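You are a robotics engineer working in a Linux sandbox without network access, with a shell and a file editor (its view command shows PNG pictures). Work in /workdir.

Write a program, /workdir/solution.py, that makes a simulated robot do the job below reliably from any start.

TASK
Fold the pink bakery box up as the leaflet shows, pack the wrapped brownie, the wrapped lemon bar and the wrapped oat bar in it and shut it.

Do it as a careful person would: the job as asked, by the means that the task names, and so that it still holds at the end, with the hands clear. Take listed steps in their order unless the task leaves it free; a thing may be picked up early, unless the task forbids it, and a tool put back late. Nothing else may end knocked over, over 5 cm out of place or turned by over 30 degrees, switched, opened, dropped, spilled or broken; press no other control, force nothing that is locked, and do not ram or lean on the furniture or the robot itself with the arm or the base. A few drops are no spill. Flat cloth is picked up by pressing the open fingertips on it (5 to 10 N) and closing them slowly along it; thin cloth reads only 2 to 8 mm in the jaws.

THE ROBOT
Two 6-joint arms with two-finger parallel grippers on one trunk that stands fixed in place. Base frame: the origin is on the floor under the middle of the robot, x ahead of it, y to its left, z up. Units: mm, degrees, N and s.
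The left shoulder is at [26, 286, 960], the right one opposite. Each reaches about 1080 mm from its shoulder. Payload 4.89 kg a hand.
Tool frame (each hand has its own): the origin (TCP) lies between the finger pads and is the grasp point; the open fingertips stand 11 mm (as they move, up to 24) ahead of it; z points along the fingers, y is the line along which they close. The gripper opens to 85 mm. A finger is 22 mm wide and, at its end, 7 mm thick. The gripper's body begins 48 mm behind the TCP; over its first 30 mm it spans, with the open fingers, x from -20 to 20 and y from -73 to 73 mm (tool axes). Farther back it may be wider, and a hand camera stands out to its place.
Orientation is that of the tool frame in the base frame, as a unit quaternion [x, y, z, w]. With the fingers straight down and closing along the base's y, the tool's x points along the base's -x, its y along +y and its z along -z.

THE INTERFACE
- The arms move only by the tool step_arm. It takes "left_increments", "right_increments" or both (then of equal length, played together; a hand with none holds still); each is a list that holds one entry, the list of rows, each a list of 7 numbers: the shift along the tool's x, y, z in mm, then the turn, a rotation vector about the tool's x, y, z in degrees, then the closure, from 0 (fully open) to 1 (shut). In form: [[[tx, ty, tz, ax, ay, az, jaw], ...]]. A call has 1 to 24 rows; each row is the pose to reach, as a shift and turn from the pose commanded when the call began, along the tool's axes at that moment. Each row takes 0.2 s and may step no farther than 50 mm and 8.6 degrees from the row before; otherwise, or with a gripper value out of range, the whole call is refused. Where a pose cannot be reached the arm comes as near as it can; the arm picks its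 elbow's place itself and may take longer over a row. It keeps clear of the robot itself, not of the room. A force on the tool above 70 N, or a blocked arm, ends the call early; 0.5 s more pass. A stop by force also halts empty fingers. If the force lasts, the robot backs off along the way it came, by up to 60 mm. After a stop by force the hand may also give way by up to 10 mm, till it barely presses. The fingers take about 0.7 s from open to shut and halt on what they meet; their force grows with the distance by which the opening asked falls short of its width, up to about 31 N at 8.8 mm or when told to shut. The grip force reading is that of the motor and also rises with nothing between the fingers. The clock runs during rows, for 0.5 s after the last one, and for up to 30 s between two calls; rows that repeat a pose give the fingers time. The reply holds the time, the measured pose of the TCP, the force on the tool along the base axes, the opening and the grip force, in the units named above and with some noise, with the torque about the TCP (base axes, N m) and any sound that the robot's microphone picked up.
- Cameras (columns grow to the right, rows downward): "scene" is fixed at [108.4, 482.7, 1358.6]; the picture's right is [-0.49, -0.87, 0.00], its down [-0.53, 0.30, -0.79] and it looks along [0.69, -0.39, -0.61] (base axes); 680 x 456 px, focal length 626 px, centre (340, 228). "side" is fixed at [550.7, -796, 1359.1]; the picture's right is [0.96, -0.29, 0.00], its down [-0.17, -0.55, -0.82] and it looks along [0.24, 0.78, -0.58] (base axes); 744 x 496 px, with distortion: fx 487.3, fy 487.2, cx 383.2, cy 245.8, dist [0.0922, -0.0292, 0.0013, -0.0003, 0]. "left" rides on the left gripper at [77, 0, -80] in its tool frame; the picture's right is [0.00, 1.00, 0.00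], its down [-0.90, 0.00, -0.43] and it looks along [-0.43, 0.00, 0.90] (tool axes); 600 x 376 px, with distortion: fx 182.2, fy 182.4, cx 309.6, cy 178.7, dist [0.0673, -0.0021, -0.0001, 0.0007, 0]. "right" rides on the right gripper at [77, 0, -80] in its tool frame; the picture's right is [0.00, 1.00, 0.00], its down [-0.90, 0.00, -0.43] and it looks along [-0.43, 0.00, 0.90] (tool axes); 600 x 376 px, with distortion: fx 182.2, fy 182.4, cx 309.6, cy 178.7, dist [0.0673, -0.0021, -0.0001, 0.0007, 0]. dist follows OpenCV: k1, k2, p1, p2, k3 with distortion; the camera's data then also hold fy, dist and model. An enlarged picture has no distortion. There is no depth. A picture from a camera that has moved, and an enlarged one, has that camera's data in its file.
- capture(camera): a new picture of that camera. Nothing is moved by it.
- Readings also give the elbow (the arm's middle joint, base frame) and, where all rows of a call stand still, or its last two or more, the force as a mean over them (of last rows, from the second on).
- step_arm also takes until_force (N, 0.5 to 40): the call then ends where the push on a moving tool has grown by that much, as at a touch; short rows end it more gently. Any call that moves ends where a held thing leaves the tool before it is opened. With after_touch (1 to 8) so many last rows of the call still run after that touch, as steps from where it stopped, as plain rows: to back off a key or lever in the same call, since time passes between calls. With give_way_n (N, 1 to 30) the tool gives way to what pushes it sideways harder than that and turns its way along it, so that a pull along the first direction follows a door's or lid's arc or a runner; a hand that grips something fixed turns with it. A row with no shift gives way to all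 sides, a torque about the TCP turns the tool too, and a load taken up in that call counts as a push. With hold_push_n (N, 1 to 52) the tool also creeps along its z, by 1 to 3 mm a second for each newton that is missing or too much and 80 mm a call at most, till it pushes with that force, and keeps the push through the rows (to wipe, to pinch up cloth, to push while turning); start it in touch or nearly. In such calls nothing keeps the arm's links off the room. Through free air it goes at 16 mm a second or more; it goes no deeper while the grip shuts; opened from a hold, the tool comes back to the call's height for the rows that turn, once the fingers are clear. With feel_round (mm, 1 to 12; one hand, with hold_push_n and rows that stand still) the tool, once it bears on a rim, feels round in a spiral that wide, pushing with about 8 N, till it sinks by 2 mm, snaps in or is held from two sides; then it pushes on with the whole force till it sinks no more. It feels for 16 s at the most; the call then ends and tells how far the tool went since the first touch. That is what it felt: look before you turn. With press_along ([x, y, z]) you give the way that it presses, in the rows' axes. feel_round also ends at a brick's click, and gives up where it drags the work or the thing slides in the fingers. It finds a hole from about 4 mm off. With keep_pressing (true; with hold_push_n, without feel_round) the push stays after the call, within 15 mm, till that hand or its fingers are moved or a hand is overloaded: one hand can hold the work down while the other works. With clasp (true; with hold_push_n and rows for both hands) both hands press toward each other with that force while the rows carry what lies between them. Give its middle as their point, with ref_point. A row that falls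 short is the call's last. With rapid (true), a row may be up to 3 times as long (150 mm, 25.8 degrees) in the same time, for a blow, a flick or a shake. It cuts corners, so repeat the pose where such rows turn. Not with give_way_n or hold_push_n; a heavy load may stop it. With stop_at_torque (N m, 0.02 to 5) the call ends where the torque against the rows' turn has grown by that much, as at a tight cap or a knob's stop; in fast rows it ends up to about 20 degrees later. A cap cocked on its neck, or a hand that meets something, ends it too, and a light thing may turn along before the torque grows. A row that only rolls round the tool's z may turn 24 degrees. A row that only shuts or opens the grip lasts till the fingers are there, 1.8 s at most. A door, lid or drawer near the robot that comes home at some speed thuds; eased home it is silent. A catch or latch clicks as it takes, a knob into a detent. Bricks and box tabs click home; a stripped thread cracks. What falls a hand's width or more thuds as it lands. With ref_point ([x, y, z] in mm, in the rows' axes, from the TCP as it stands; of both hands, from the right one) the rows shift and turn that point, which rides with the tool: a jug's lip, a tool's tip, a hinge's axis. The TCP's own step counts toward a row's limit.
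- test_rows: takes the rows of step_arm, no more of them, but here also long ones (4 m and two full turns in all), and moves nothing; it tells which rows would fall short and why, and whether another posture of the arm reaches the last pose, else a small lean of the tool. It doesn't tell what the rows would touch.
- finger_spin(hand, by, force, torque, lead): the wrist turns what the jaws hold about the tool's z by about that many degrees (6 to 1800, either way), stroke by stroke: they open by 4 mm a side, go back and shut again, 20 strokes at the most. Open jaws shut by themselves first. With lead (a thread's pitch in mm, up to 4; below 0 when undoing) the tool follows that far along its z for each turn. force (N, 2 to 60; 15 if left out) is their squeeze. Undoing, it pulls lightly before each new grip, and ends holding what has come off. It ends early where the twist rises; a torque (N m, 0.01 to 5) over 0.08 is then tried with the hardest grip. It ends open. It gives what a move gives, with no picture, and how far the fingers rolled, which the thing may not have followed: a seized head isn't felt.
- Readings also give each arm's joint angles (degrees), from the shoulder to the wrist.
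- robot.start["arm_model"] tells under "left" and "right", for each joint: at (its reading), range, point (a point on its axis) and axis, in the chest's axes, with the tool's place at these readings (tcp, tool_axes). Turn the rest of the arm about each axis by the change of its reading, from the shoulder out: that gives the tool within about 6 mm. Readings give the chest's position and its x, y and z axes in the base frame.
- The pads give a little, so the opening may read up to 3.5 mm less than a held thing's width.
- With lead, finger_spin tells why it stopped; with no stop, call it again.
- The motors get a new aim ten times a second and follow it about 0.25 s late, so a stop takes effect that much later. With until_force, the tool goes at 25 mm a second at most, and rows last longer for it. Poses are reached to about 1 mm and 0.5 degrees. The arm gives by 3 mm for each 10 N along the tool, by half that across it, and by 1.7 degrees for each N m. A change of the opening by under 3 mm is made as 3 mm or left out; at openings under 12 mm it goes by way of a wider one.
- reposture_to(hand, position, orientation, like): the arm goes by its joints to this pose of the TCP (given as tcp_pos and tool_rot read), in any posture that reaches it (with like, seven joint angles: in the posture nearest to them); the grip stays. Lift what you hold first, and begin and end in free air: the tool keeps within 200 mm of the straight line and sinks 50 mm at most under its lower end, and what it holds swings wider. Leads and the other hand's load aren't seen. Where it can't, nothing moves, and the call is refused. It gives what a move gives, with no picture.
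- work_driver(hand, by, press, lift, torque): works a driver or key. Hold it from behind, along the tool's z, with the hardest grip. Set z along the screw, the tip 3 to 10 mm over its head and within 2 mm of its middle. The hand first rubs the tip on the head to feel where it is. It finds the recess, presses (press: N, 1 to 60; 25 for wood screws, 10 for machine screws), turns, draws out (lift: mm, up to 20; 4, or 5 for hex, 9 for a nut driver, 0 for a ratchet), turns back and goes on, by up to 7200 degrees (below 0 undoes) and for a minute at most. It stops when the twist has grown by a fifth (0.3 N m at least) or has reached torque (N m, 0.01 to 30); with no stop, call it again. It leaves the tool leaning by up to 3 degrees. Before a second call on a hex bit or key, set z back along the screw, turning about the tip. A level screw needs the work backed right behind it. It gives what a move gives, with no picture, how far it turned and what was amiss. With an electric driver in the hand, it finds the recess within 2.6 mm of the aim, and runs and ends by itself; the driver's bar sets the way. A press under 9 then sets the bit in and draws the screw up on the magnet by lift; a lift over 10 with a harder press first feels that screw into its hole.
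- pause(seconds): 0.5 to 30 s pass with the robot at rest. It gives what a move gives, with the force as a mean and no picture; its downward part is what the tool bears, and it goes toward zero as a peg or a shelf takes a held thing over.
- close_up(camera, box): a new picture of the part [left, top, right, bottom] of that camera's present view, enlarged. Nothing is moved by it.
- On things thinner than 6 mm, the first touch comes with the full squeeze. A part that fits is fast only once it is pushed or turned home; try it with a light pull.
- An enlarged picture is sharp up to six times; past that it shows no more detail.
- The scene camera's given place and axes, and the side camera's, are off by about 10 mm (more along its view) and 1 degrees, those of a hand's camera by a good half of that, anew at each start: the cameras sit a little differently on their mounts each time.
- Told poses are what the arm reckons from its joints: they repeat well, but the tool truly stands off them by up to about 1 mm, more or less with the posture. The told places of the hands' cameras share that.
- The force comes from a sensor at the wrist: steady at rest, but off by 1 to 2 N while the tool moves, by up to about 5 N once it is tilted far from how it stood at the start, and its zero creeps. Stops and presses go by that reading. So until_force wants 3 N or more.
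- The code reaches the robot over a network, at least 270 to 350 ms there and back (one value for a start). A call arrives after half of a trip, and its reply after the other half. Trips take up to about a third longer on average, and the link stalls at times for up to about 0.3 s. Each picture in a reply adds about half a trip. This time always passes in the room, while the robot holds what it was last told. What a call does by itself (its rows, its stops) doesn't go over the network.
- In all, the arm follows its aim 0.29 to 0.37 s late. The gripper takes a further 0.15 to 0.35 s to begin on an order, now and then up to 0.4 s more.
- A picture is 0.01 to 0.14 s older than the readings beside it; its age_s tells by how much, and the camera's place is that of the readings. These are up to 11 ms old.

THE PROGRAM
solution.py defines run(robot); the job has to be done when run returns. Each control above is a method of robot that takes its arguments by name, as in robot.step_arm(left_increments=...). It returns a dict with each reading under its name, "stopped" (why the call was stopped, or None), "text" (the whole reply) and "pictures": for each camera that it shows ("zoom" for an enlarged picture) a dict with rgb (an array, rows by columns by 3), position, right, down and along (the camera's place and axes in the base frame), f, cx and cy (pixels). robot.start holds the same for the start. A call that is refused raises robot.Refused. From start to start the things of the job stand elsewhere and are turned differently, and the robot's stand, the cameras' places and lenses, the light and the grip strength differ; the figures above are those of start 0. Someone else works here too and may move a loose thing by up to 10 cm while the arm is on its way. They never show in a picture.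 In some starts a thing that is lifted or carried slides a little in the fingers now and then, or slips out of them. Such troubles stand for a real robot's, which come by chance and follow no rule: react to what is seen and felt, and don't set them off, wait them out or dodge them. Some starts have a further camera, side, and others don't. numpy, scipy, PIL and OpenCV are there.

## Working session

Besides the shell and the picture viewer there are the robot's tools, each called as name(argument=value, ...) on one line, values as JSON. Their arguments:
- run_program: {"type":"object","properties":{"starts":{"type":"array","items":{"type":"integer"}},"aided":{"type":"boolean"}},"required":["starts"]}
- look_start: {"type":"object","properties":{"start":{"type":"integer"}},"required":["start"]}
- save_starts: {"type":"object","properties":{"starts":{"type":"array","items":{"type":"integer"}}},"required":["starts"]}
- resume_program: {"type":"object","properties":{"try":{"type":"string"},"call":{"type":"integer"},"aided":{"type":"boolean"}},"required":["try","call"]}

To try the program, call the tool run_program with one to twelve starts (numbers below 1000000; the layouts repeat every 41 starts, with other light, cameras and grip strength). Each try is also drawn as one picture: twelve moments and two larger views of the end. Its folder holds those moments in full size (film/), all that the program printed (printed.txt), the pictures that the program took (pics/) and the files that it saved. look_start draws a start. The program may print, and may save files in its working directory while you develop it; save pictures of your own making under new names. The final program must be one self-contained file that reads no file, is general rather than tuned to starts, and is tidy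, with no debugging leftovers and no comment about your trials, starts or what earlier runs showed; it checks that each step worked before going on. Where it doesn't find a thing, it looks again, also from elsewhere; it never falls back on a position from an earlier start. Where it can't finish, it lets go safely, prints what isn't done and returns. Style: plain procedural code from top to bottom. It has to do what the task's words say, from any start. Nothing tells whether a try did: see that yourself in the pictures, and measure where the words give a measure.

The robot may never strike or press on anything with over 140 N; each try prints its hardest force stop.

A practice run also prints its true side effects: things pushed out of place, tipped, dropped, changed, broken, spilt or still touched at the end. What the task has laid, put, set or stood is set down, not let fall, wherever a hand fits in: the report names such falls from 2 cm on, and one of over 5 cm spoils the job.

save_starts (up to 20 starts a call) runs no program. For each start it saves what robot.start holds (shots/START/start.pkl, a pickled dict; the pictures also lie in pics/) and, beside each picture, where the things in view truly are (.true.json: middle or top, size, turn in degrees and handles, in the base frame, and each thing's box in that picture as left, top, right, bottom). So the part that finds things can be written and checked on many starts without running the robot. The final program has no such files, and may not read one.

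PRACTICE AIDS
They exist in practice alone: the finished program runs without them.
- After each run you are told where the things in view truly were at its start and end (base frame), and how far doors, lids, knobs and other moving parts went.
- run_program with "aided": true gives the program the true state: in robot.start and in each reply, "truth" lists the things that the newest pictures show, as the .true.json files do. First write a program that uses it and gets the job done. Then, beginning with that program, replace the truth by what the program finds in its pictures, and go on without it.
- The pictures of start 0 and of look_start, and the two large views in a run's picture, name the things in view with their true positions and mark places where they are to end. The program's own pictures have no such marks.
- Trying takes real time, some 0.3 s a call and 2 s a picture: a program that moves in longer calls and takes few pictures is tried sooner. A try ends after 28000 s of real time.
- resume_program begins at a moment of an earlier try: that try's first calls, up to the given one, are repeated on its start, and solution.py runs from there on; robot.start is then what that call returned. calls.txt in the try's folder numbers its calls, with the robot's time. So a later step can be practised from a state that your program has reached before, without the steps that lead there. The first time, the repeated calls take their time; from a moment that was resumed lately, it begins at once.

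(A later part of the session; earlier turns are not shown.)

run_program(starts=[35,7,31,12], aided=true)

```text
start 35: the program crashed; ended at 237 s after 114 calls; force stops 0; side effects: bar lemon broken; picture: runs/025_start35/film.png
truly, at the start (base frame, mm): pink bakery box middle [796.0, -126.0, 741.0], turned 52.0 degrees; wrapped brownie middle [672.0, -328.0, 749.0], turned 165.0 degrees; pink bakery box inside top [794.0, -125.0, 743.0], turned 52.0 degrees; wrapped lemon bar middle [824.0, -406.0, 749.0], turned 100.0 degrees; wrapped oat bar middle [883.0, 229.0, 749.0], turned 130.0 degrees; pink bakery box lid flap middle [539.0, 73.0, 741.0], turned to -0.0 degrees (shut 90.0, open 0.0); pink bakery box right lid wing middle [684.0, 96.0, 741.0], turned to 0.0 degrees (shut 90.0, open 0.0); pink bakery box lid middle [621.0, 9.0, 741.0], turned to -0.0 degrees (shut 90.0, open 0.0); pink bakery box left lid wing middle [552.0, -74.0, 741.0], turned to 0.0 degrees (shut 90.0, open 0.0); pink bakery box left side middle [724.0, -220.0, 741.0], turned to 0.0 degrees (shut 90.0, open 0.0); pink bakery box back wall middle [706.0, -57.0, 741.0], turned to -0.0 degrees (shut 90.0, open 0.0); pink bakery box right back ear middle [779.0, 36.0, 741.0], turned to 0.0 degrees (shut 90.0, open 0.0); pink bakery box left front ear middle [813.0, -288.0, 741.0], turned to -0.0 degrees (shut 90.0, open 0.0); pink bakery box left back ear middle [635.0, -151.0, 741.0], turned to 0.0 degrees (shut 90.0, open 0.0)
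truly, at the end (base frame, mm): pink bakery box middle [796.0, -126.0, 741.0], turned 52.0 degrees; wrapped brownie middle [681.0, -299.0, 749.0], turned 159.0 degrees; pink bakery box inside top [794.0, -125.0, 743.0], turned 52.0 degrees; wrapped lemon bar middle [856.0, -399.0, 749.0], turned 100.0 degrees; wrapped oat bar middle [904.0, 236.0, 749.0], turned 132.0 degrees; pink bakery box left side middle [724.0, -220.0, 741.0], turned to 0.0 degrees (shut 90.0, open 0.0); pink bakery box left back ear middle [635.0, -151.0, 741.0], turned to 0.0 degrees (shut 90.0, open 0.0); pink bakery box left front ear middle [813.0, -288.0, 741.0], turned to -0.0 degrees (shut 90.0, open 0.0)
truly, parts that move: pink bakery box lid flap turns from 90 (shut) to 0 (open) degrees: -0 at the start, -0 to -0 on the way, -0 at the end; pink bakery box right lid wing turns from 90 (shut) to 0 (open) degrees: 0 at the start, 0 to 0 on the way, 0 at the end; pink bakery box lid turns from 90 (shut) to 0 (open) degrees: -0 at the start, -0 to -0 on the way, -0 at the end; pink bakery box left lid wing turns from 90 (shut) to 0 (open) degrees: 0 at the start, 0 to 0 on the way, 0 at the end; pink bakery box left side turns from 90 (shut) to 0 (open) degrees: 0 at the start, 0 to 0 on the way, 0 at the end; pink bakery box back wall turns from 90 (shut) to 0 (open) degrees: -0 at the start, -0 to -0 on the way, -0 at the end; pink bakery box right back ear turns from 90 (shut) to 0 (open) degrees: 0 at the start, 0 to 0 on the way, 0 at the end; pink bakery box left front ear turns from 90 (shut) to 0 (open) degrees: -0 at the start, -0 to -0 on the way, -0 at the end
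215.1,25.4] F=[0.1,-0.5,-0.9] g=36.4/0.4  
a bar was not picked up.
[82 170s let_go] L[175.7,312.9,270.0] F=[0.4,-0.4,-0.6] g=48.4/0.0 R[-186.9,-215.0,87.2] F=[0.4,-0.8,-0.1] g=48.4/0.0  
bars#19  [910, 230, 146]e(6,-6,14)
bars#20  [858, -394, 98]e(9,8,-2) [680, -306, 158]e(3,6,1)
bars#21  [856, -402, 100]e(7,0,0)
[88 181s pick_up] R[-186.6,-215.2,32.6] F=[0.6,-0.2,0.6] g=64.5/0.1  
[89 183s pick_up] R[-186.7,-214.9,12.5] F=[0.4,-0.4,-0.1] g=64.5/0.2  
[90 186s pick_up] R[-186.8,-215.0,5.8] F=[0.3,-0.0,0.4] g=36.4/0.1  
[91 188s pick_up] R[-186.5,-214.8,25.6] F=[0.3,0.1,-0.4] g=36.4/0.6  
a bar was not picked up.
[92 191s let_go] L[175.9,312.0,269.9] F=[-0.1,0.7,-0.4] g=48.4/0.0 R[-186.7,-214.7,86.7] F=[0.1,-0.3,-0.8] g=48.4/0.0  
bars#22  [912, 238, 132]e(8,2,0)
bars#23  [866, -392, 98]e(10,7,-2) [680, -306, 158]e(3,6,1)
bars#24  [682, -308, 158]e(5,4,1)
[98 202s pick_up] R[-218.7,-19.8,31.8] F=[0.4,-0.8,-0.4] g=64.5/0.1  
[99 204s pick_up] R[-218.5,-20.1,12.6] F=[0.5,-0.9,0.4] g=64.5/0.0  
[100 206s pick_up] R[-218.3,-20.3,5.5] F=[0.2,-0.7,1.0] g=34.8/2.7  
[101 208s pick_up] R[-218.5,-20.1,25.0] F=[0.6,-0.0,-0.8] g=34.8/2.9  
a bar was not picked up.
[102 211s let_go] L[175.9,312.6,270.3] F=[0.4,-0.5,-0.2] g=48.4/0.0 R[-218.6,-19.6,86.2] F=[0.2,-0.3,-0.1] g=48.9/0.1  
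bars#25  [912, 238, 132]e(8,2,0)
bars#26  [866, -392, 98]e(10,7,-2) [682, -300, 162]e(4,6,3)
bars#27  [682, -302, 158]e(4,4,-1)
[108 222s pick_up] R[-214.1,-16.0,32.5] F=[0.7,0.4,0.4] g=64.5/0.0  
[109 224s pick_up] R[-213.5,-16.3,12.6] F=[0.3,-0.5,0.2] g=64.5/0.1  
[110 227s pick_up] R[-213.3,-16.4,5.5] F=[0.4,-1.0,0.6] g=35.6/2.4  
[111 229s pick_up] R[-213.6,-16.2,25.1] F=[0.3,-0.8,-0.5] g=35.6/1.7  
a bar was not picked up.
[112 232s let_go] L[175.7,312.5,269.9] F=[0.2,0.1,-0.9] g=48.4/0.0 R[-213.7,-16.2,86.3] F=[0.5,-0.9,0.4] g=48.4/0.0  
bars#28  [912, 238, 132]e(8,2,0)
bars#29  [866, -392, 98]e(10,7,-2) [684, -292, 162]e(3,7,3)
Traceback (most recent call last):
  File "solution.py", line 870, in run
    arrange()
    ~~~~~~~^^
  File "solution.py", line 751, in arrange
    clear_bars()
    ~~~~~~~~~~^^
  File "solution.py", line 726, in clear_bars
    raise Stuck('the bars could not be moved out of the way')
<run_path>.Stuck: the bars could not be moved out of the way

start 7: the program ran to its end; ended at 128 s after 64 calls; force stops 0; side effects: none; picture: runs/025_start7/film.png
truly, at the start (base frame, mm): pink bakery box middle [785.0, -33.0, 741.0], turned 165.0 degrees; wrapped brownie middle [757.0, -455.0, 749.0], turned 149.0 degrees; pink bakery box inside top [785.0, -34.0, 743.0], turned 165.0 degrees; wrapped lemon bar middle [1036.0, -387.0, 749.0], turned -22.0 degrees; wrapped oat bar middle [858.0, 234.0, 749.0], turned 22.0 degrees; pink bakery box right front ear middle [699.0, 106.0, 741.0], turned to -0.0 degrees (shut 90.0, open 0.0); pink bakery box right side middle [671.0, -3.0, 741.0], turned to -0.0 degrees (shut 90.0, open 0.0); pink bakery box right back ear middle [643.0, -112.0, 741.0], turned to 0.0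 degrees (shut 90.0, open 0.0); pink bakery box lid flap middle [704.0, -347.0, 741.0], turned to 0.0 degrees (shut 90.0, open 0.0); pink bakery box front wall middle [814.0, 77.0, 741.0], turned to -0.0 degrees (shut 90.0, open 0.0); pink bakery box right lid wing middle [625.0, -223.0, 741.0], turned to 0.0 degrees (shut 90.0, open 0.0); pink bakery box wall top middle [821.0, 106.0, 741.0], turned to -0.0 degrees (shut 90.0, open 0.0); pink bakery box inner wall middle [828.0, 134.0, 741.0], turned to -0.0 degrees (shut 90.0, open 0.0); pink bakery box lid middle [730.0, -247.0, 741.0], turned to 0.0 degrees (shut 90.0, open 0.0); pink bakery box back wall middle [757.0, -142.0, 741.0], turned to -0.0 degrees (shut 90.0, open 0.0); pink bakery box left lid wing middle [833.0, -277.0, 741.0], turned to 0.0 degrees (shut 90.0, open 0.0)
truly, at the end (base frame, mm): pink bakery box middle [698.0, 95.0, 742.0], turned -180.0 degrees; wrapped brownie middle [759.0, -451.0, 749.0], turned 151.0 degrees; pink bakery box inside top [698.0, 94.0, 743.0], turned -180.0 degrees; wrapped lemon bar middle [931.0, -383.0, 749.0], turned -22.0 degrees; wrapped oat bar middle [927.0, 314.0, 749.0], turned 22.0 degrees; pink bakery box back wall middle [698.0, -18.0, 742.0], turned to -0.0 degrees (shut 90.0, open 0.0); pink bakery box lid flap middle [699.0, -229.0, 742.0], turned to 0.4 degrees (shut 90.0, open 0.0); pink bakery box left side middle [816.0, 96.0, 742.0], turned to 0.0 degrees (shut 90.0, open 0.0); pink bakery box left back ear middle [816.0, -16.0, 742.0], turned to 0.0 degrees (shut 90.0, open 0.0); pink bakery box right side middle [579.0, 95.0, 742.0], turned to 0.0 degrees (shut 90.0, open 0.0); pink bakery box right back ear middle [580.0, -18.0, 742.0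], turned to 0.1 degrees (shut 90.0, open 0.0); pink bakery box front wall middle [697.0, 209.0, 742.0], turned to 0.1 degrees (shut 90.0, open 0.0); pink bakery box lid middle [699.0, -126.0, 741.0], turned to 0.0 degrees (shut 90.0, open 0.0); pink bakery box left front ear middle [815.0, 209.0, 742.0], turned to 0.0 degrees (shut 90.0, open 0.0); pink bakery box wall top middle [697.0, 239.0, 742.0], turned to -0.0 degrees (shut 90.0, open 0.0); pink bakery box left lid wing middle [806.0, -129.0, 742.0], turned to 0.1 degrees (shut 90.0, open 0.0)
truly, parts that move: pink bakery box right front ear turns from 90 (shut) to 0 (open) degrees: -0 at the start, -0 to -0 on the way, 0 at the end; pink bakery box right side turns from 90 (shut) to 0 (open) degrees: -0 at the start, -0 to -0 on the way, 0 at the end; pink bakery box right back ear turns from 90 (shut) to 0 (open) degrees: 0 at the start, 0 to 0.1 on the way, 0.1 at the end; pink bakery box lid flap turns from 90 (shut) to 0 (open) degrees: 0 at the start, 0 to 0.4 on the way, 0.4 at the end; pink bakery box front wall turns from 90 (shut) to 0 (open) degrees: -0 at the start, -0 to 0.1 on the way, 0.1 at the end; pink bakery box right lid wing turns from 90 (shut) to 0 (open) degrees: 0 at the start, 0 to 0.1 on the way, 0.1 at the end; pink bakery box wall top turns from 90 (shut) to 0 (open) degrees: -0 at the start, -0 to -0 on the way, -0 at the end; pink bakery box inner wall turns from 90 (shut) to 0 (open) degrees: -0 at the start, -0 to -0 on the way, -0 at the end
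7,31.8] F=[-0.3,-0.3,0.8] g=64.4/0.1  
[19 36s pick_up] R[83.0,419.7,11.9] F=[0.5,0.2,1.1] g=64.1/0.1  
[21 42s pick_up] R[83.0,419.8,5.2] F=[-0.0,-0.5,1.3] g=38.3/0.4  
[22 44s pick_up] R[82.7,419.7,25.3] F=[-0.3,0.1,-0.2] g=38.9/0.6  
a bar slipped out of the fingers.
[24 48s let_go] L[-208.0,-287.6,270.2] F=[-0.9,-0.2,-0.2] g=48.1/0.1 R[83.4,418.5,136.2] F=[-0.4,-0.4,0.9] g=48.1/0.1  
bars#5  [1042, -386, 158]e(6,1,0)
[27 54s pick_up] R[331.1,281.7,37.5] F=[0.4,0.2,0.8] g=64.1/0.1  
[28 55s pick_up] R[331.3,281.6,16.7] F=[0.1,-0.1,0.7] g=64.1/0.0  
[29 58s pick_up] R[334.0,282.1,10.6] F=[-0.1,-0.2,-0.1] g=38.9/5.1  
[30 60s pick_up] R[334.0,282.2,30.4] F=[0.2,-0.4,-0.6] g=38.9/5.6  
[32 64s put_down] R[229.9,308.7,33.0] F=[-0.5,0.6,-0.2] g=38.9/5.9  
[33 66s put_down] R[230.2,308.8,10.5] F=[1.0,0.7,2.7] g=38.9/5.4  
[34 68s put_down] R[227.7,308.4,15.0] F=[0.3,0.3,1.2] g=64.4/0.1  
[35 70s put_down] R[228.2,308.3,90.3] F=[0.8,-0.2,0.1] g=64.4/0.0  
[37 75s slide_box] L[-1.2,-19.7,8.6] F=[-0.9,-1.0,-0.2] g=59.9/0.0 R[-0.4,215.2,9.1] F=[0.4,-0.2,0.9] g=60.5/0.1  
[38 77s slide_box] L[-1.0,-19.5,3.5] F=[-1.0,-0.7,14.6] g=62.5/4.7 R[-0.2,215.3,3.9] F=[-1.8,0.5,14.7] g=62.5/4.6  
[41 86s slide_box] L[-122.4,-123.8,4.0] e=[3,2,0] F=[6.3,3.2,12.6] g=62.5/3.5 R[-64.0,103.3,3.9] e=[2,2,0] F=[0.1,3.7,13.2] g=62.8/4.3  
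fit#[6] q=0.56 [716.3, 80.3, -90.7] err=[5.3, 4.3, 0.3]   
fit#[6] q=0.57 [716.3, 80.3, -90.7] err=[5.3, 4.3, 0.3]   
fit#[7] q=0.86 [715.7, 79.3, -90.6] err=[4.7, 3.3, 0.4]   
fit#[7] q=0.87 [715.6, 79.2, -90.6] err=[4.6, 3.2, 0.4]   
[49 99s slide_box] L[0.8,-20.4,8.8] F=[-0.8,-0.6,-0.1] g=59.9/0.1 R[-0.4,214.1,9.8] F=[-0.1,0.1,0.6] g=59.9/0.0  
[50 101s slide_box] L[0.6,-20.0,3.5] F=[-4.2,-1.0,14.3] g=62.8/5.2 R[0.0,214.3,3.8] F=[-3.7,0.9,14.3] g=62.8/4.3  
[51 103s slide_box] L[-12.8,-43.6,3.7] e=[3,2,0] F=[2.5,5.8,14.4] g=62.8/4.5 R[-11.1,191.0,3.4] e=[2,2,0] F=[1.9,6.9,13.7] g=63.5/5.7  
fit#[8] q=0.56 [703.1, 100.3, -89.9] err=[5.1, 5.3, 0.1]   
fit#[8] q=0.55 [703.1, 100.4, -89.9] err=[5.1, 5.4, 0.1]   
fit#[9] q=0.84 [702.5, 98.8, -89.8] err=[4.5, 3.8, 0.2]   
fit#[9] q=0.84 [702.5, 98.8, -89.8] err=[4.5, 3.8, 0.2]   
fit#[10, 11, 12] q=0.95 [696.1, 95.9, -89.7] err=[-1.9, 0.9, 0.3]  [-7.3, 0.2, -8.2, 0.2, -0.2, 0.0] 
fit#[10, 11, 12] q=0.94 [696.0, 95.8, -89.6] err=[-2.0, 0.8, 0.4]  [-7.8, 0.2, -8.3, 0.2, -0.1, -0.0] 
fit#[13] q=0.94 [696.2, 95.7, -89.7] err=[-1.8, 0.7, 0.3]   
fit#[13] q=0.94 [696.2, 95.7, -89.7] err=[-1.8, 0.7, 0.3]

start 31: the program ran to its end; ended at 126 s after 58 calls; force stops 0; side effects: none; picture: runs/025_start31/film.png
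truly, at the start (base frame, mm): pink bakery box middle [714.0, 223.0, 741.0], turned -136.0 degrees; wrapped brownie middle [762.0, -187.0, 749.0], turned 15.0 degrees; pink bakery box inside top [716.0, 222.0, 743.0], turned -136.0 degrees; wrapped lemon bar middle [866.0, -200.0, 749.0], turned 79.0 degrees; wrapped oat bar middle [672.0, 522.0, 749.0], turned 140.0 degrees; pink bakery box inner wall middle [594.0, 346.0, 741.0], turned to -0.0 degrees (shut 90.0, open 0.0); pink bakery box wall top middle [614.0, 325.0, 741.0], turned to -0.0 degrees (shut 90.0, open 0.0); pink bakery box front wall middle [635.0, 304.0, 741.0], turned to -0.0 degrees (shut 90.0, open 0.0); pink bakery box left front ear middle [720.0, 386.0, 741.0], turned to -0.0 degrees (shut 90.0, open 0.0); pink bakery box right back ear middle [709.0, 60.0, 741.0], turned to 0.0 degrees (shut 90.0, open 0.0); pink bakery box right front ear middle [551.0, 221.0, 741.0], turned to -0.0 degrees (shut 90.0, open 0.0); pink bakery box right side middle [630.0, 140.0, 741.0], turned to 0.0 degrees (shut 90.0, open 0.0); pink bakery box right lid wing middle [795.0, -13.0, 741.0], turned to 0.0 degrees (shut 90.0, open 0.0); pink bakery box left side middle [799.0, 306.0, 741.0], turned to 0.0 degrees (shut 90.0, open 0.0); pink bakery box back wall middle [794.0, 142.0, 741.0], turned to -0.0 degrees (shut 90.0, open 0.0); pink bakery box lid middle [869.0, 65.0, 741.0], turned to 0.0 degrees (shut 90.0, open 0.0)
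truly, at the end (base frame, mm): pink bakery box middle [699.0, 107.0, 742.0], turned -179.0 degrees; wrapped brownie middle [783.0, -322.0, 749.0], turned 16.0 degrees; pink bakery box inside top [699.0, 106.0, 743.0], turned -179.0 degrees; wrapped lemon bar middle [904.0, -248.0, 749.0], turned 80.0 degrees; wrapped oat bar middle [749.0, 462.0, 749.0], turned 140.0 degrees; pink bakery box back wall middle [702.0, -6.0, 742.0], turned to -0.0 degrees (shut 90.0, open 0.0); pink bakery box lid flap middle [706.0, -217.0, 742.0], turned to 0.0 degrees (shut 90.0, open 0.0); pink bakery box left side middle [817.0, 110.0, 742.0], turned to 0.0 degrees (shut 90.0, open 0.0); pink bakery box left back ear middle [820.0, -3.0, 742.0], turned to 0.0 degrees (shut 90.0, open 0.0); pink bakery box right side middle [581.0, 105.0, 742.0], turned to 0.0 degrees (shut 90.0, open 0.0); pink bakery box right back ear middle [584.0, -7.0, 742.0], turned to 0.0 degrees (shut 90.0, open 0.0); pink bakery box front wall middle [697.0, 221.0, 742.0], turned to 0.0 degrees (shut 90.0, open 0.0); pink bakery box lid middle [704.0, -114.0, 741.0], turned to 0.0 degrees (shut 90.0, open 0.0); pink bakery box left front ear middle [815.0, 222.0, 742.0], turned to 0.0 degrees (shut 90.0, open 0.0); pink bakery box wall top middle [696.0, 251.0, 742.0], turned to -0.0 degrees (shut 90.0, open 0.0); pink bakery box left lid wing middle [811.0, -115.0, 742.0], turned to 0.1 degrees (shut 90.0, open 0.0)
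truly, parts that move: pink bakery box inner wall turns from 90 (shut) to 0 (open) degrees: -0 at the start, -0 to -0 on the way, -0 at the end; pink bakery box wall top turns from 90 (shut) to 0 (open) degrees: -0 at the start, -0 to -0 on the way, -0 at the end; pink bakery box front wall turns from 90 (shut) to 0 (open) degrees: -0 at the start, -0 to -0 on the way, 0 at the end; pink bakery box left front ear turns from 90 (shut) to 0 (open) degrees: -0 at the start, -0 to -0 on the way, 0 at the end; pink bakery box right back ear turns from 90 (shut) to 0 (open) degrees: 0 at the start, 0 to 0 on the way, 0 at the end; pink bakery box right front ear turns from 90 (shut) to 0 (open) degrees: -0 at the start, -0 to -0 on the way, 0 at the end; pink bakery box right side turns from 90 (shut) to 0 (open) degrees: 0 at the start, 0 to 0 on the way, 0 at the end; pink bakery box right lid wing turns from 90 (shut) to 0 (open) degrees: 0 at the start, 0 to 0.1 on the way, 0.1 at the end
6,0.1,-0.3] g=48.4/0.1  
bars#4  [860, -196, 80]e(-6,4,1)
[14 27s pick_up] R[-199.1,398.9,31.5] F=[0.7,0.0,0.2] g=64.5/0.2  
[15 29s pick_up] R[-198.9,399.1,11.7] F=[0.6,0.1,0.1] g=64.5/0.1  
[16 31s pick_up] R[-199.1,399.2,4.9] F=[0.1,0.0,0.7] g=39.1/2.8  
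[17 33s pick_up] R[-198.9,399.0,24.4] F=[1.1,0.4,-0.7] g=39.1/2.0  
[19 37s put_down] R[-201.8,465.6,26.5] F=[-0.1,-0.1,-0.1] g=39.1/2.9  
[20 39s put_down] R[-201.9,465.7,4.9] F=[0.3,-0.1,0.3] g=39.1/3.0  
[21 42s put_down] R[-201.9,465.7,9.8] F=[0.3,0.0,0.1] g=63.9/0.0  
[22 43s put_down] R[-201.9,465.4,84.8] F=[0.0,-0.4,-0.4] g=63.9/0.0  
bars#5  [896, -268, 132]e(-8,-20,52) [766, -178, 16]e(4,9,1)
[25 49s pick_up] R[-252.3,319.7,31.8] F=[0.3,0.3,0.1] g=63.9/0.1  
[26 51s pick_up] R[-252.2,319.9,11.8] F=[0.5,-0.1,0.8] g=63.9/0.0  
[27 53s pick_up] R[-252.0,320.0,5.0] F=[0.6,-0.1,1.4] g=36.9/2.1  
[28 55s pick_up] R[-252.2,320.0,25.0] F=[0.5,-0.8,-0.9] g=36.9/1.5  
[30 59s put_down] R[-336.0,436.8,26.9] F=[0.5,0.1,-0.2] g=36.9/1.4  
[31 62s put_down] R[-336.1,436.6,5.2] F=[0.2,-0.9,0.0] g=36.9/1.4  
[32 64s put_down] R[-336.1,436.6,10.3] F=[0.4,-0.7,-0.1] g=64.8/0.0  
[33 66s put_down] R[-336.1,436.9,84.9] F=[0.2,0.4,-1.1] g=64.8/0.1  
[35 71s slide_box] L[-0.2,-19.7,9.3] F=[0.4,-0.7,-0.1] g=60.5/0.1 R[-0.6,214.7,9.0] F=[0.4,1.0,0.5] g=60.8/0.0  
[36 74s slide_box] L[-0.1,-19.5,4.4] F=[-1.3,-3.3,14.3] g=61.7/4.0 R[-0.4,214.8,5.2] F=[-3.5,-1.1,15.7] g=60.5/5.5  
[39 85s slide_box] L[-85.8,59.9,-1.1] e=[-1,1,-6] F=[1.8,-2.9,11.3] g=63.2/4.8 R[-250.8,225.3,5.2] F=[7.3,2.2,13.6] g=60.1/3.9  
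fit#[6] q=0.95 [703.0, 125.3, -81.7] err=[1.0, 3.3, 0.3]   
fit#[6] q=0.95 [702.9, 125.4, -81.7] err=[0.9, 3.4, 0.3]   
[45 97s slide_box] L[0.5,-20.1,9.6] F=[0.4,-1.1,0.3] g=60.5/0.0 R[-0.2,215.1,8.6] F=[0.2,-0.2,0.8] g=59.5/0.0  
[46 100s slide_box] L[0.8,-19.9,4.5] F=[-2.5,-2.6,14.5] g=62.0/4.6 R[-0.0,215.4,5.0] F=[-3.0,0.8,14.3] g=61.1/4.3  
[47 103s slide_box] L[-2.1,-2.2,4.3] e=[0,-2,0] F=[-2.7,-6.4,14.8] g=61.7/4.7 R[-33.1,231.3,5.0] e=[4,-1,0] F=[8.0,-3.0,15.2] g=61.1/3.5  
fit#[7] q=0.91 [701.1, 110.8, -88.2] err=[2.1, 3.8, 0.8]   
fit#[7] q=0.92 [701.1, 110.8, -88.2] err=[2.1, 3.8, 0.8]   
fit#[8, 9, 10] q=0.94 [699.7, 107.4, -88.4] err=[0.7, 0.4, 0.6]  [-1.5, -2.9, 1.2, -0.2, -0.1, 0.4] 
fit#[8, 9, 10] q=0.94 [699.8, 107.5, -88.5] err=[0.8, 0.5, 0.5]  [-1.1, -3.3, 1.1, -0.3, -0.2, 0.5] 
fit#[11] q=0.95 [699.9, 107.3, -88.6] err=[0.9, 0.3, 0.4]   
fit#[11] q=0.95 [699.9, 107.3, -88.6] err=[0.9, 0.3, 0.4]

start 12: the program ran to its end; ended at 149 s after 66 calls; force stops 0; side effects: none; picture: runs/025_start12/film.png
truly, at the start (base frame, mm): pink bakery box middle [778.0, -126.0, 741.0], turned 17.0 degrees; wrapped brownie middle [710.0, -490.0, 749.0], turned -121.0 degrees; pink bakery box inside top [778.0, -125.0, 743.0], turned 17.0 degrees; wrapped lemon bar middle [963.0, -353.0, 749.0], turned -37.0 degrees; wrapped oat bar middle [694.0, 325.0, 749.0], turned -61.0 degrees; pink bakery box left lid wing middle [609.0, 57.0, 741.0], turned to 0.0 degrees (shut 90.0, open 0.0); pink bakery box lid flap middle [682.0, 184.0, 741.0], turned to 0.0 degrees (shut 90.0, open 0.0); pink bakery box lid middle [713.0, 85.0, 741.0], turned to 0.0 degrees (shut 90.0, open 0.0); pink bakery box left back ear middle [632.0, -54.0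, 741.0], turned to 0.0 degrees (shut 90.0, open 0.0); pink bakery box left front ear middle [699.0, -269.0, 741.0], turned to -0.0 degrees (shut 90.0, open 0.0); pink bakery box back wall middle [745.0, -18.0, 741.0], turned to -0.0 degrees (shut 90.0, open 0.0); pink bakery box right lid wing middle [815.0, 120.0, 741.0], turned to 0.0 degrees (shut 90.0, open 0.0); pink bakery box inner wall middle [830.0, -291.0, 741.0], turned to -0.0 degrees (shut 90.0, open 0.0); pink bakery box wall top middle [821.0, -263.0, 741.0], turned to -0.0 degrees (shut 90.0, open 0.0); pink bakery box front wall middle [812.0, -234.0, 741.0], turned to -0.0 degrees (shut 90.0, open 0.0)
truly, at the end (base frame, mm): pink bakery box middle [708.0, -111.0, 742.0], turned 4.0 degrees; wrapped brownie middle [706.0, -486.0, 749.0], turned -118.0 degrees; pink bakery box inside top [708.0, -110.0, 743.0], turned 4.0 degrees; wrapped lemon bar middle [976.0, -398.0, 749.0], turned -39.0 degrees; wrapped oat bar middle [693.0, 353.0, 749.0], turned -61.0 degrees; pink bakery box back wall middle [701.0, 2.0, 741.0], turned to -0.0 degrees (shut 90.0, open 0.0); pink bakery box lid flap middle [688.0, 213.0, 742.0], turned to 0.1 degrees (shut 90.0, open 0.0); pink bakery box right side middle [826.0, -104.0, 742.0], turned to 0.0 degrees (shut 90.0, open 0.0); pink bakery box right back ear middle [819.0, 8.0, 742.0], turned to 0.0 degrees (shut 90.0, open 0.0); pink bakery box left side middle [590.0, -119.0, 742.0], turned to 0.0 degrees (shut 90.0, open 0.0); pink bakery box left back ear middle [583.0, -6.0, 742.0], turned to 0.0 degrees (shut 90.0, open 0.0); pink bakery box front wall middle [715.0, -224.0, 742.0], turned to 0.0 degrees (shut 90.0, open 0.0); pink bakery box lid middle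 [694.0, 110.0, 741.0], turned to -0.0 degrees (shut 90.0, open 0.0); pink bakery box right front ear middle [833.0, -216.0, 742.0], turned to 0.0 degrees (shut 90.0, open 0.0); pink bakery box wall top middle [717.0, -254.0, 742.0], turned to -0.0 degrees (shut 90.0, open 0.0); pink bakery box right lid wing middle [801.0, 120.0, 742.0], turned to 0.1 degrees (shut 90.0, open 0.0)
truly, parts that move: pink bakery box left lid wing turns from 90 (shut) to 0 (open) degrees: 0 at the start, 0 to 0.1 on the way, 0.1 at the end; pink bakery box lid flap turns from 90 (shut) to 0 (open) degrees: 0 at the start, 0 to 0.1 on the way, 0.1 at the end; pink bakery box lid turns from 90 (shut) to 0 (open) degrees: 0 at the start, 0 to 0 on the way, -0 at the end; pink bakery box left back ear turns from 90 (shut) to 0 (open) degrees: 0 at the start, 0 to 0 on the way, 0 at the end; pink bakery box left front ear turns from 90 (shut) to 0 (open) degrees: -0 at the start, -0 to -0 on the way, 0 at the end; pink bakery box back wall turns from 90 (shut) to 0 (open) degrees: -0 at the start, -0 to -0 on the way, -0 at the end; pink bakery box right lid wing turns from 90 (shut) to 0 (open) degrees: 0 at the start, 0 to 0.1 on the way, 0.1 at the end; pink bakery box inner wall turns from 90 (shut) to 0 (open) degrees: -0 at the start, -0 to -0 on the way, -0 at the end
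not picked up.
[23 48s let_go] L[-21.0,351.1,271.0] F=[-0.4,0.3,-0.8] g=48.5/0.0 R[-176.2,-328.5,87.0] F=[-0.1,0.0,-0.8] g=48.5/0.2  
bars#5  [964, -350, 146]e(1,3,3)
[26 54s pick_up] R[109.8,-268.6,34.2] F=[0.1,-0.6,0.9] g=64.4/0.1  
[27 56s pick_up] R[109.6,-269.0,13.6] F=[-0.1,-0.2,1.1] g=64.4/0.1  
[28 59s pick_up] R[109.8,-269.9,6.7] F=[-0.1,-0.1,1.4] g=38.8/9.7  
[29 62s pick_up] R[109.7,-269.6,26.4] F=[-0.0,-0.4,-0.6] g=39.3/8.5  
[31 66s put_down] R[78.0,-275.8,28.5] F=[-0.1,-0.3,0.5] g=39.3/9.5  
[32 69s put_down] R[77.9,-275.7,6.8] F=[-0.0,-0.5,-0.1] g=39.3/9.3  
[33 71s put_down] R[77.4,-274.9,11.7] F=[-0.1,-0.5,0.9] g=64.4/0.1  
[34 73s put_down] R[77.5,-275.1,86.8] F=[0.1,-0.7,0.4] g=64.4/0.0  
[36 78s slide_box] R[-1.4,-20.2,8.8] F=[-0.3,0.2,1.2] g=60.4/0.0 L[-0.2,215.3,9.5] F=[-1.2,0.1,-0.8] g=60.4/0.0  
[37 82s slide_box] R[-0.9,-19.4,4.2] F=[-0.9,0.2,13.7] g=60.9/4.1 L[0.8,214.7,5.1] F=[-0.8,1.5,13.9] g=61.5/4.6  
[38 87s slide_box] R[-76.4,21.1,5.3] F=[3.7,-1.4,13.8] g=58.5/0.0 L[-9.6,243.3,5.5] e=[0,-2,0] F=[0.4,-6.7,13.6] g=61.5/3.5  
fit#[6] q=0.81 [716.3, -110.8, 95.7] err=[1.3, 3.2, -0.3]   
fit#[6] q=0.83 [716.3, -110.9, 95.7] err=[1.3, 3.1, -0.3]   
[44 99s slide_box] R[0.5,-20.5,9.1] F=[-0.3,-0.2,1.1] g=60.4/0.1 L[0.1,215.7,9.4] F=[-0.7,0.4,-0.6] g=60.0/0.1  
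[45 102s slide_box] R[0.9,-19.9,4.0] F=[0.8,0.9,12.4] g=62.1/1.1 L[0.4,215.6,5.3] F=[-5.5,1.8,16.8] g=62.1/8.5  
[47 107s slide_box] R[-11.6,-14.0,4.5] e=[5,-2,0] F=[6.9,-2.0,12.3] g=61.2/3.4 L[5.1,219.9,5.0] e=[-1,-2,0] F=[-5.8,-1.0,15.7] g=62.4/6.8  
fit#[7] q=0.81 [714.4, -110.0, 95.0] err=[1.4, 3.0, -0.0]   
fit#[7] q=0.82 [714.4, -110.0, 95.0] err=[1.4, 3.0, -0.0]   
[53 119s slide_box] R[0.3,-20.2,9.3] F=[-0.0,-0.2,0.9] g=60.0/0.1 L[-0.5,215.5,8.9] F=[-0.6,0.1,-0.5] g=60.9/0.1  
[54 123s slide_box] R[0.1,-20.2,4.6] F=[-3.1,-1.0,14.8] g=60.9/3.7 L[0.3,214.8,5.6] F=[-1.9,1.5,15.0] g=60.4/4.9  
[55 125s slide_box] R[-11.7,-14.5,4.4] e=[4,0,0] F=[7.6,0.1,13.8] g=61.5/3.4 L[3.5,217.6,4.9] e=[-1,-2,-1] F=[-6.0,-4.7,17.1] g=62.7/8.4  
fit#[8] q=0.82 [709.0, -107.6, 93.2] err=[1.0, 3.4, -0.8]   
fit#[8] q=0.80 [708.9, -107.5, 93.2] err=[0.9, 3.5, -0.8]   
fit#[9, 10, 11] q=0.96 [708.3, -110.6, 93.1] err=[0.3, 0.4, -0.9]  [0.9, -0.8, -5.6, 0.1, 0.1, -0.2] 
fit#[9, 10, 11] q=0.96 [708.3, -110.7, 93.1] err=[0.3, 0.3, -0.9]  [0.9, -0.8, -5.7, 0.1, 0.1, -0.2] 
fit#[12] q=0.94 [708.4, -110.5, 93.1] err=[0.4, 0.5, -0.9]   
fit#[12] q=0.94 [708.4, -110.5, 93.1] err=[0.4, 0.5, -0.9]
```

```bash
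cd /workdir; ls runs | tail -4; for s in 35 7 31 12; do echo == $s; grep -vE 'slide_box|^fit|put_down' runs/025_start$s/printed.txt | awk '!/g=6[345]/' | cut -c1-150 | head -42; done
```

```text
025_start12
025_start31
025_start35
025_start7
== 35
bars#1  [888, 232, 132]e(5,3,2)
bars#2  [834, -398, 98]e(10,8,-2) [676, -322, 166]e(4,6,1)
in the way [True, True, True] tilts [0, 0, 0]
spot [905. 235. 132.]
spot [ 835. -415.   98.]
spot [ 675. -390.  166.]
bars#3  [884, 228, 132]e(1,-1,2)
[9 16s pick_up] L[328.9,147.8,4.8] F=[0.1,0.1,-0.4] g=39.5/1.3  
[10 18s pick_up] L[329.0,147.7,25.2] F=[0.1,-0.1,-1.1] g=39.5/1.2  
bars#4  [830, -406, 100]e(6,0,0)
[21 44s pick_up] R[-205.5,-197.6,4.9] F=[0.5,-0.3,0.5] g=38.5/0.1  
[22 46s pick_up] R[-205.5,-197.1,24.7] F=[0.5,-0.9,0.2] g=38.5/0.0  
bars#5  [676, -322, 164]e(4,6,-1)
[32 66s pick_up] R[-232.5,-23.5,5.5] F=[0.0,-0.4,0.5] g=35.6/1.9  
[33 68s pick_up] R[-232.7,-23.4,25.6] F=[0.4,-0.2,-0.6] g=35.6/2.0  
a bar was not picked up.
[34 70s let_go] L[175.6,312.6,270.9] F=[-0.3,-0.4,-0.2] g=48.4/0.0 R[-232.8,-23.8,87.0] F=[-0.1,-0.4,0.1] g=48.4/0.1  
bars#6  [680, -314, 152]e(5,4,-1)
[39 79s pick_up] R[-224.0,-22.3,5.6] F=[0.3,-0.3,1.1] g=36.4/1.4  
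[40 81s pick_up] R[-224.1,-22.3,25.3] F=[0.2,-0.6,-0.7] g=36.4/1.3  
a bar was not picked up.
[41 84s let_go] L[175.9,312.3,270.7] F=[0.2,0.1,-0.5] g=48.4/0.1 R[-224.2,-21.9,86.9] F=[0.2,-0.4,-0.1] g=48.4/0.1  
bars#7  [908, 230, 146]e(4,-6,14)
bars#8  [838, -398, 98]e(10,7,-2) [680, -306, 158]e(3,6,1)
bars#9  [834, -404, 100]e(6,1,0)
[50 102s pick_up] R[-201.7,-198.9,4.5] F=[0.1,-0.6,0.2] g=36.4/0.8  
[51 104s pick_up] R[-201.8,-198.6,25.3] F=[0.0,-1.0,-0.6] g=36.4/0.6  
a bar was not picked up.
[52 107s let_go] L[175.8,312.5,270.2] F=[-0.2,-0.9,-0.9] g=48.4/0.0 R[-201.9,-198.7,86.6] F=[0.4,0.0,0.0] g=48.4/0.0  
bars#10  [910, 230, 146]e(6,-6,14)
bars#11  [844, -396, 98]e(7,8,-1) [680, -306, 158]e(3,6,1)
bars#12  [844, -404, 100]e(7,0,1)
[60 123s pick_up] R[-195.4,-207.3,5.5] F=[0.4,-0.1,0.5] g=36.4/1.0  
[61 125s pick_up] R[-195.5,-207.0,25.2] F=[-0.0,-0.1,-0.2] g=36.4/0.0  
a bar was not picked up.
[62 128s let_go] L[175.9,312.6,270.3] F=[0.6,-0.2,-0.1] g=48.4/0.0 R[-195.7,-206.9,86.4] F=[-0.1,-0.4,-0.5] g=48.4/0.0  
bars#13  [910, 230, 146]e(6,-6,14)
bars#14  [852, -396, 98]e(9,7,-2) [680, -306, 158]e(3,6,1)
bars#15  [850, -404, 100]e(7,-1,0)
[70 144s pick_up] R[-192.1,-212.0,5.2] F=[0.7,-0.1,0.6] g=36.9/0.3  
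[71 146s pick_up] R[-191.9,-212.1,25.1] F=[0.6,0.1,-0.6] g=36.4/0.1  
a bar was not picked up.
== 7
bars#1  [862, 232, 18]e(4,-2,-4)
bars#2  [762, -450, 148]e(5,5,-1) [1048, -384, 162]e(12,3,4)
in the way [True, False, False] tilts [0, 0, 30]
spot [885. 335.  18.]
bars#3  [860, 236, 22]e(2,2,0)
[9 16s pick_up] L[2.1,-273.3,4.7] F=[-0.4,-0.2,0.6] g=39.6/0.2  
[10 17s pick_up] L[1.9,-273.4,24.1] F=[-0.4,-0.3,-0.5] g=39.6/0.6  
bars#4  [764, -456, 150]e(7,-1,1)
[21 42s pick_up] R[83.0,419.8,5.2] F=[-0.0,-0.5,1.3] g=38.3/0.4  
[22 44s pick_up] R[82.7,419.7,25.3] F=[-0.3,0.1,-0.2] g=38.9/0.6  
a bar slipped out of the fingers.
[24 48s let_go] L[-208.0,-287.6,270.2] F=[-0.9,-0.2,-0.2] g=48.1/0.1 R[83.4,418.5,136.2] F=[-0.4,-0.4,0.9] g=48.1/0.1  
bars#5  [1042, -386, 158]e(6,1,0)
[29 58s pick_up] R[334.0,282.1,10.6] F=[-0.1,-0.2,-0.1] g=38.9/5.1  
[30 60s pick_up] R[334.0,282.2,30.4] F=[0.2,-0.4,-0.6] g=38.9/5.6  
== 31
bars#1  [672, 524, 138]e(0,2,-2)
bars#2  [882, -190, 82]e(16,10,3) [770, -180, 18]e(8,7,3)
in the way [False, True, True] tilts [0, 0, 0]
spot [ 905. -245.   82.]
spot [ 810. -315.   18.]
bars#3  [674, 522, 142]e(2,0,2)
[9 16s pick_up] L[178.7,-240.0,5.0] F=[-0.1,-0.1,-0.4] g=39.1/0.0  
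[10 18s pick_up] L[178.5,-240.1,24.9] F=[-0.2,0.1,-1.0] g=39.1/0.1  
a bar was not picked up.
[11 21s let_go] L[178.2,-240.2,86.2] F=[0.2,-0.1,-0.8] g=48.4/0.0 R[-274.2,192.2,270.7] F=[0.6,0.1,-0.3] g=48.4/0.1  
bars#4  [860, -196, 80]e(-6,4,1)
[16 31s pick_up] R[-199.1,399.2,4.9] F=[0.1,0.0,0.7] g=39.1/2.8  
[17 33s pick_up] R[-198.9,399.0,24.4] F=[1.1,0.4,-0.7] g=39.1/2.0  
bars#5  [896, -268, 132]e(-8,-20,52) [766, -178, 16]e(4,9,1)
[27 53s pick_up] R[-252.0,320.0,5.0] F=[0.6,-0.1,1.4] g=36.9/2.1  
[28 55s pick_up] R[-252.2,320.0,25.0] F=[0.5,-0.8,-0.9] g=36.9/1.5  
== 12
bars#1  [702, 326, 118]e(8,1,-1)
bars#2  [710, -484, 56]e(0,6,-3) [964, -362, 162]e(1,-9,19)
in the way [True, False, False] tilts [0, 0, 10]
spot [700. 350. 118.]
bars#3  [696, 322, 118]e(2,-3,-1)
[10 19s pick_up] L[47.0,451.1,4.6] F=[-0.2,0.5,0.3] g=39.6/1.6  
[11 22s pick_up] L[46.9,450.9,24.9] F=[0.5,-0.4,-1.2] g=39.6/1.5  
bars#4  [706, -488, 60]e(-4,2,1)
[21 43s pick_up] R[-176.0,-328.4,5.7] F=[-0.1,0.4,0.9] g=37.6/1.1  
[22 45s pick_up] R[-176.3,-328.1,25.4] F=[-0.4,0.1,-1.2] g=37.6/1.4  
a bar was not picked up.
[23 48s let_go] L[-21.0,351.1,271.0] F=[-0.4,0.3,-0.8] g=48.5/0.0 R[-176.2,-328.5,87.0] F=[-0.1,0.0,-0.8] g=48.5/0.2  
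bars#5  [964, -350, 146]e(1,3,3)
[28 59s pick_up] R[109.8,-269.9,6.7] F=[-0.1,-0.1,1.4] g=38.8/9.7  
[29 62s pick_up] R[109.7,-269.6,26.4] F=[-0.0,-0.4,-0.6] g=39.3/8.5  
```

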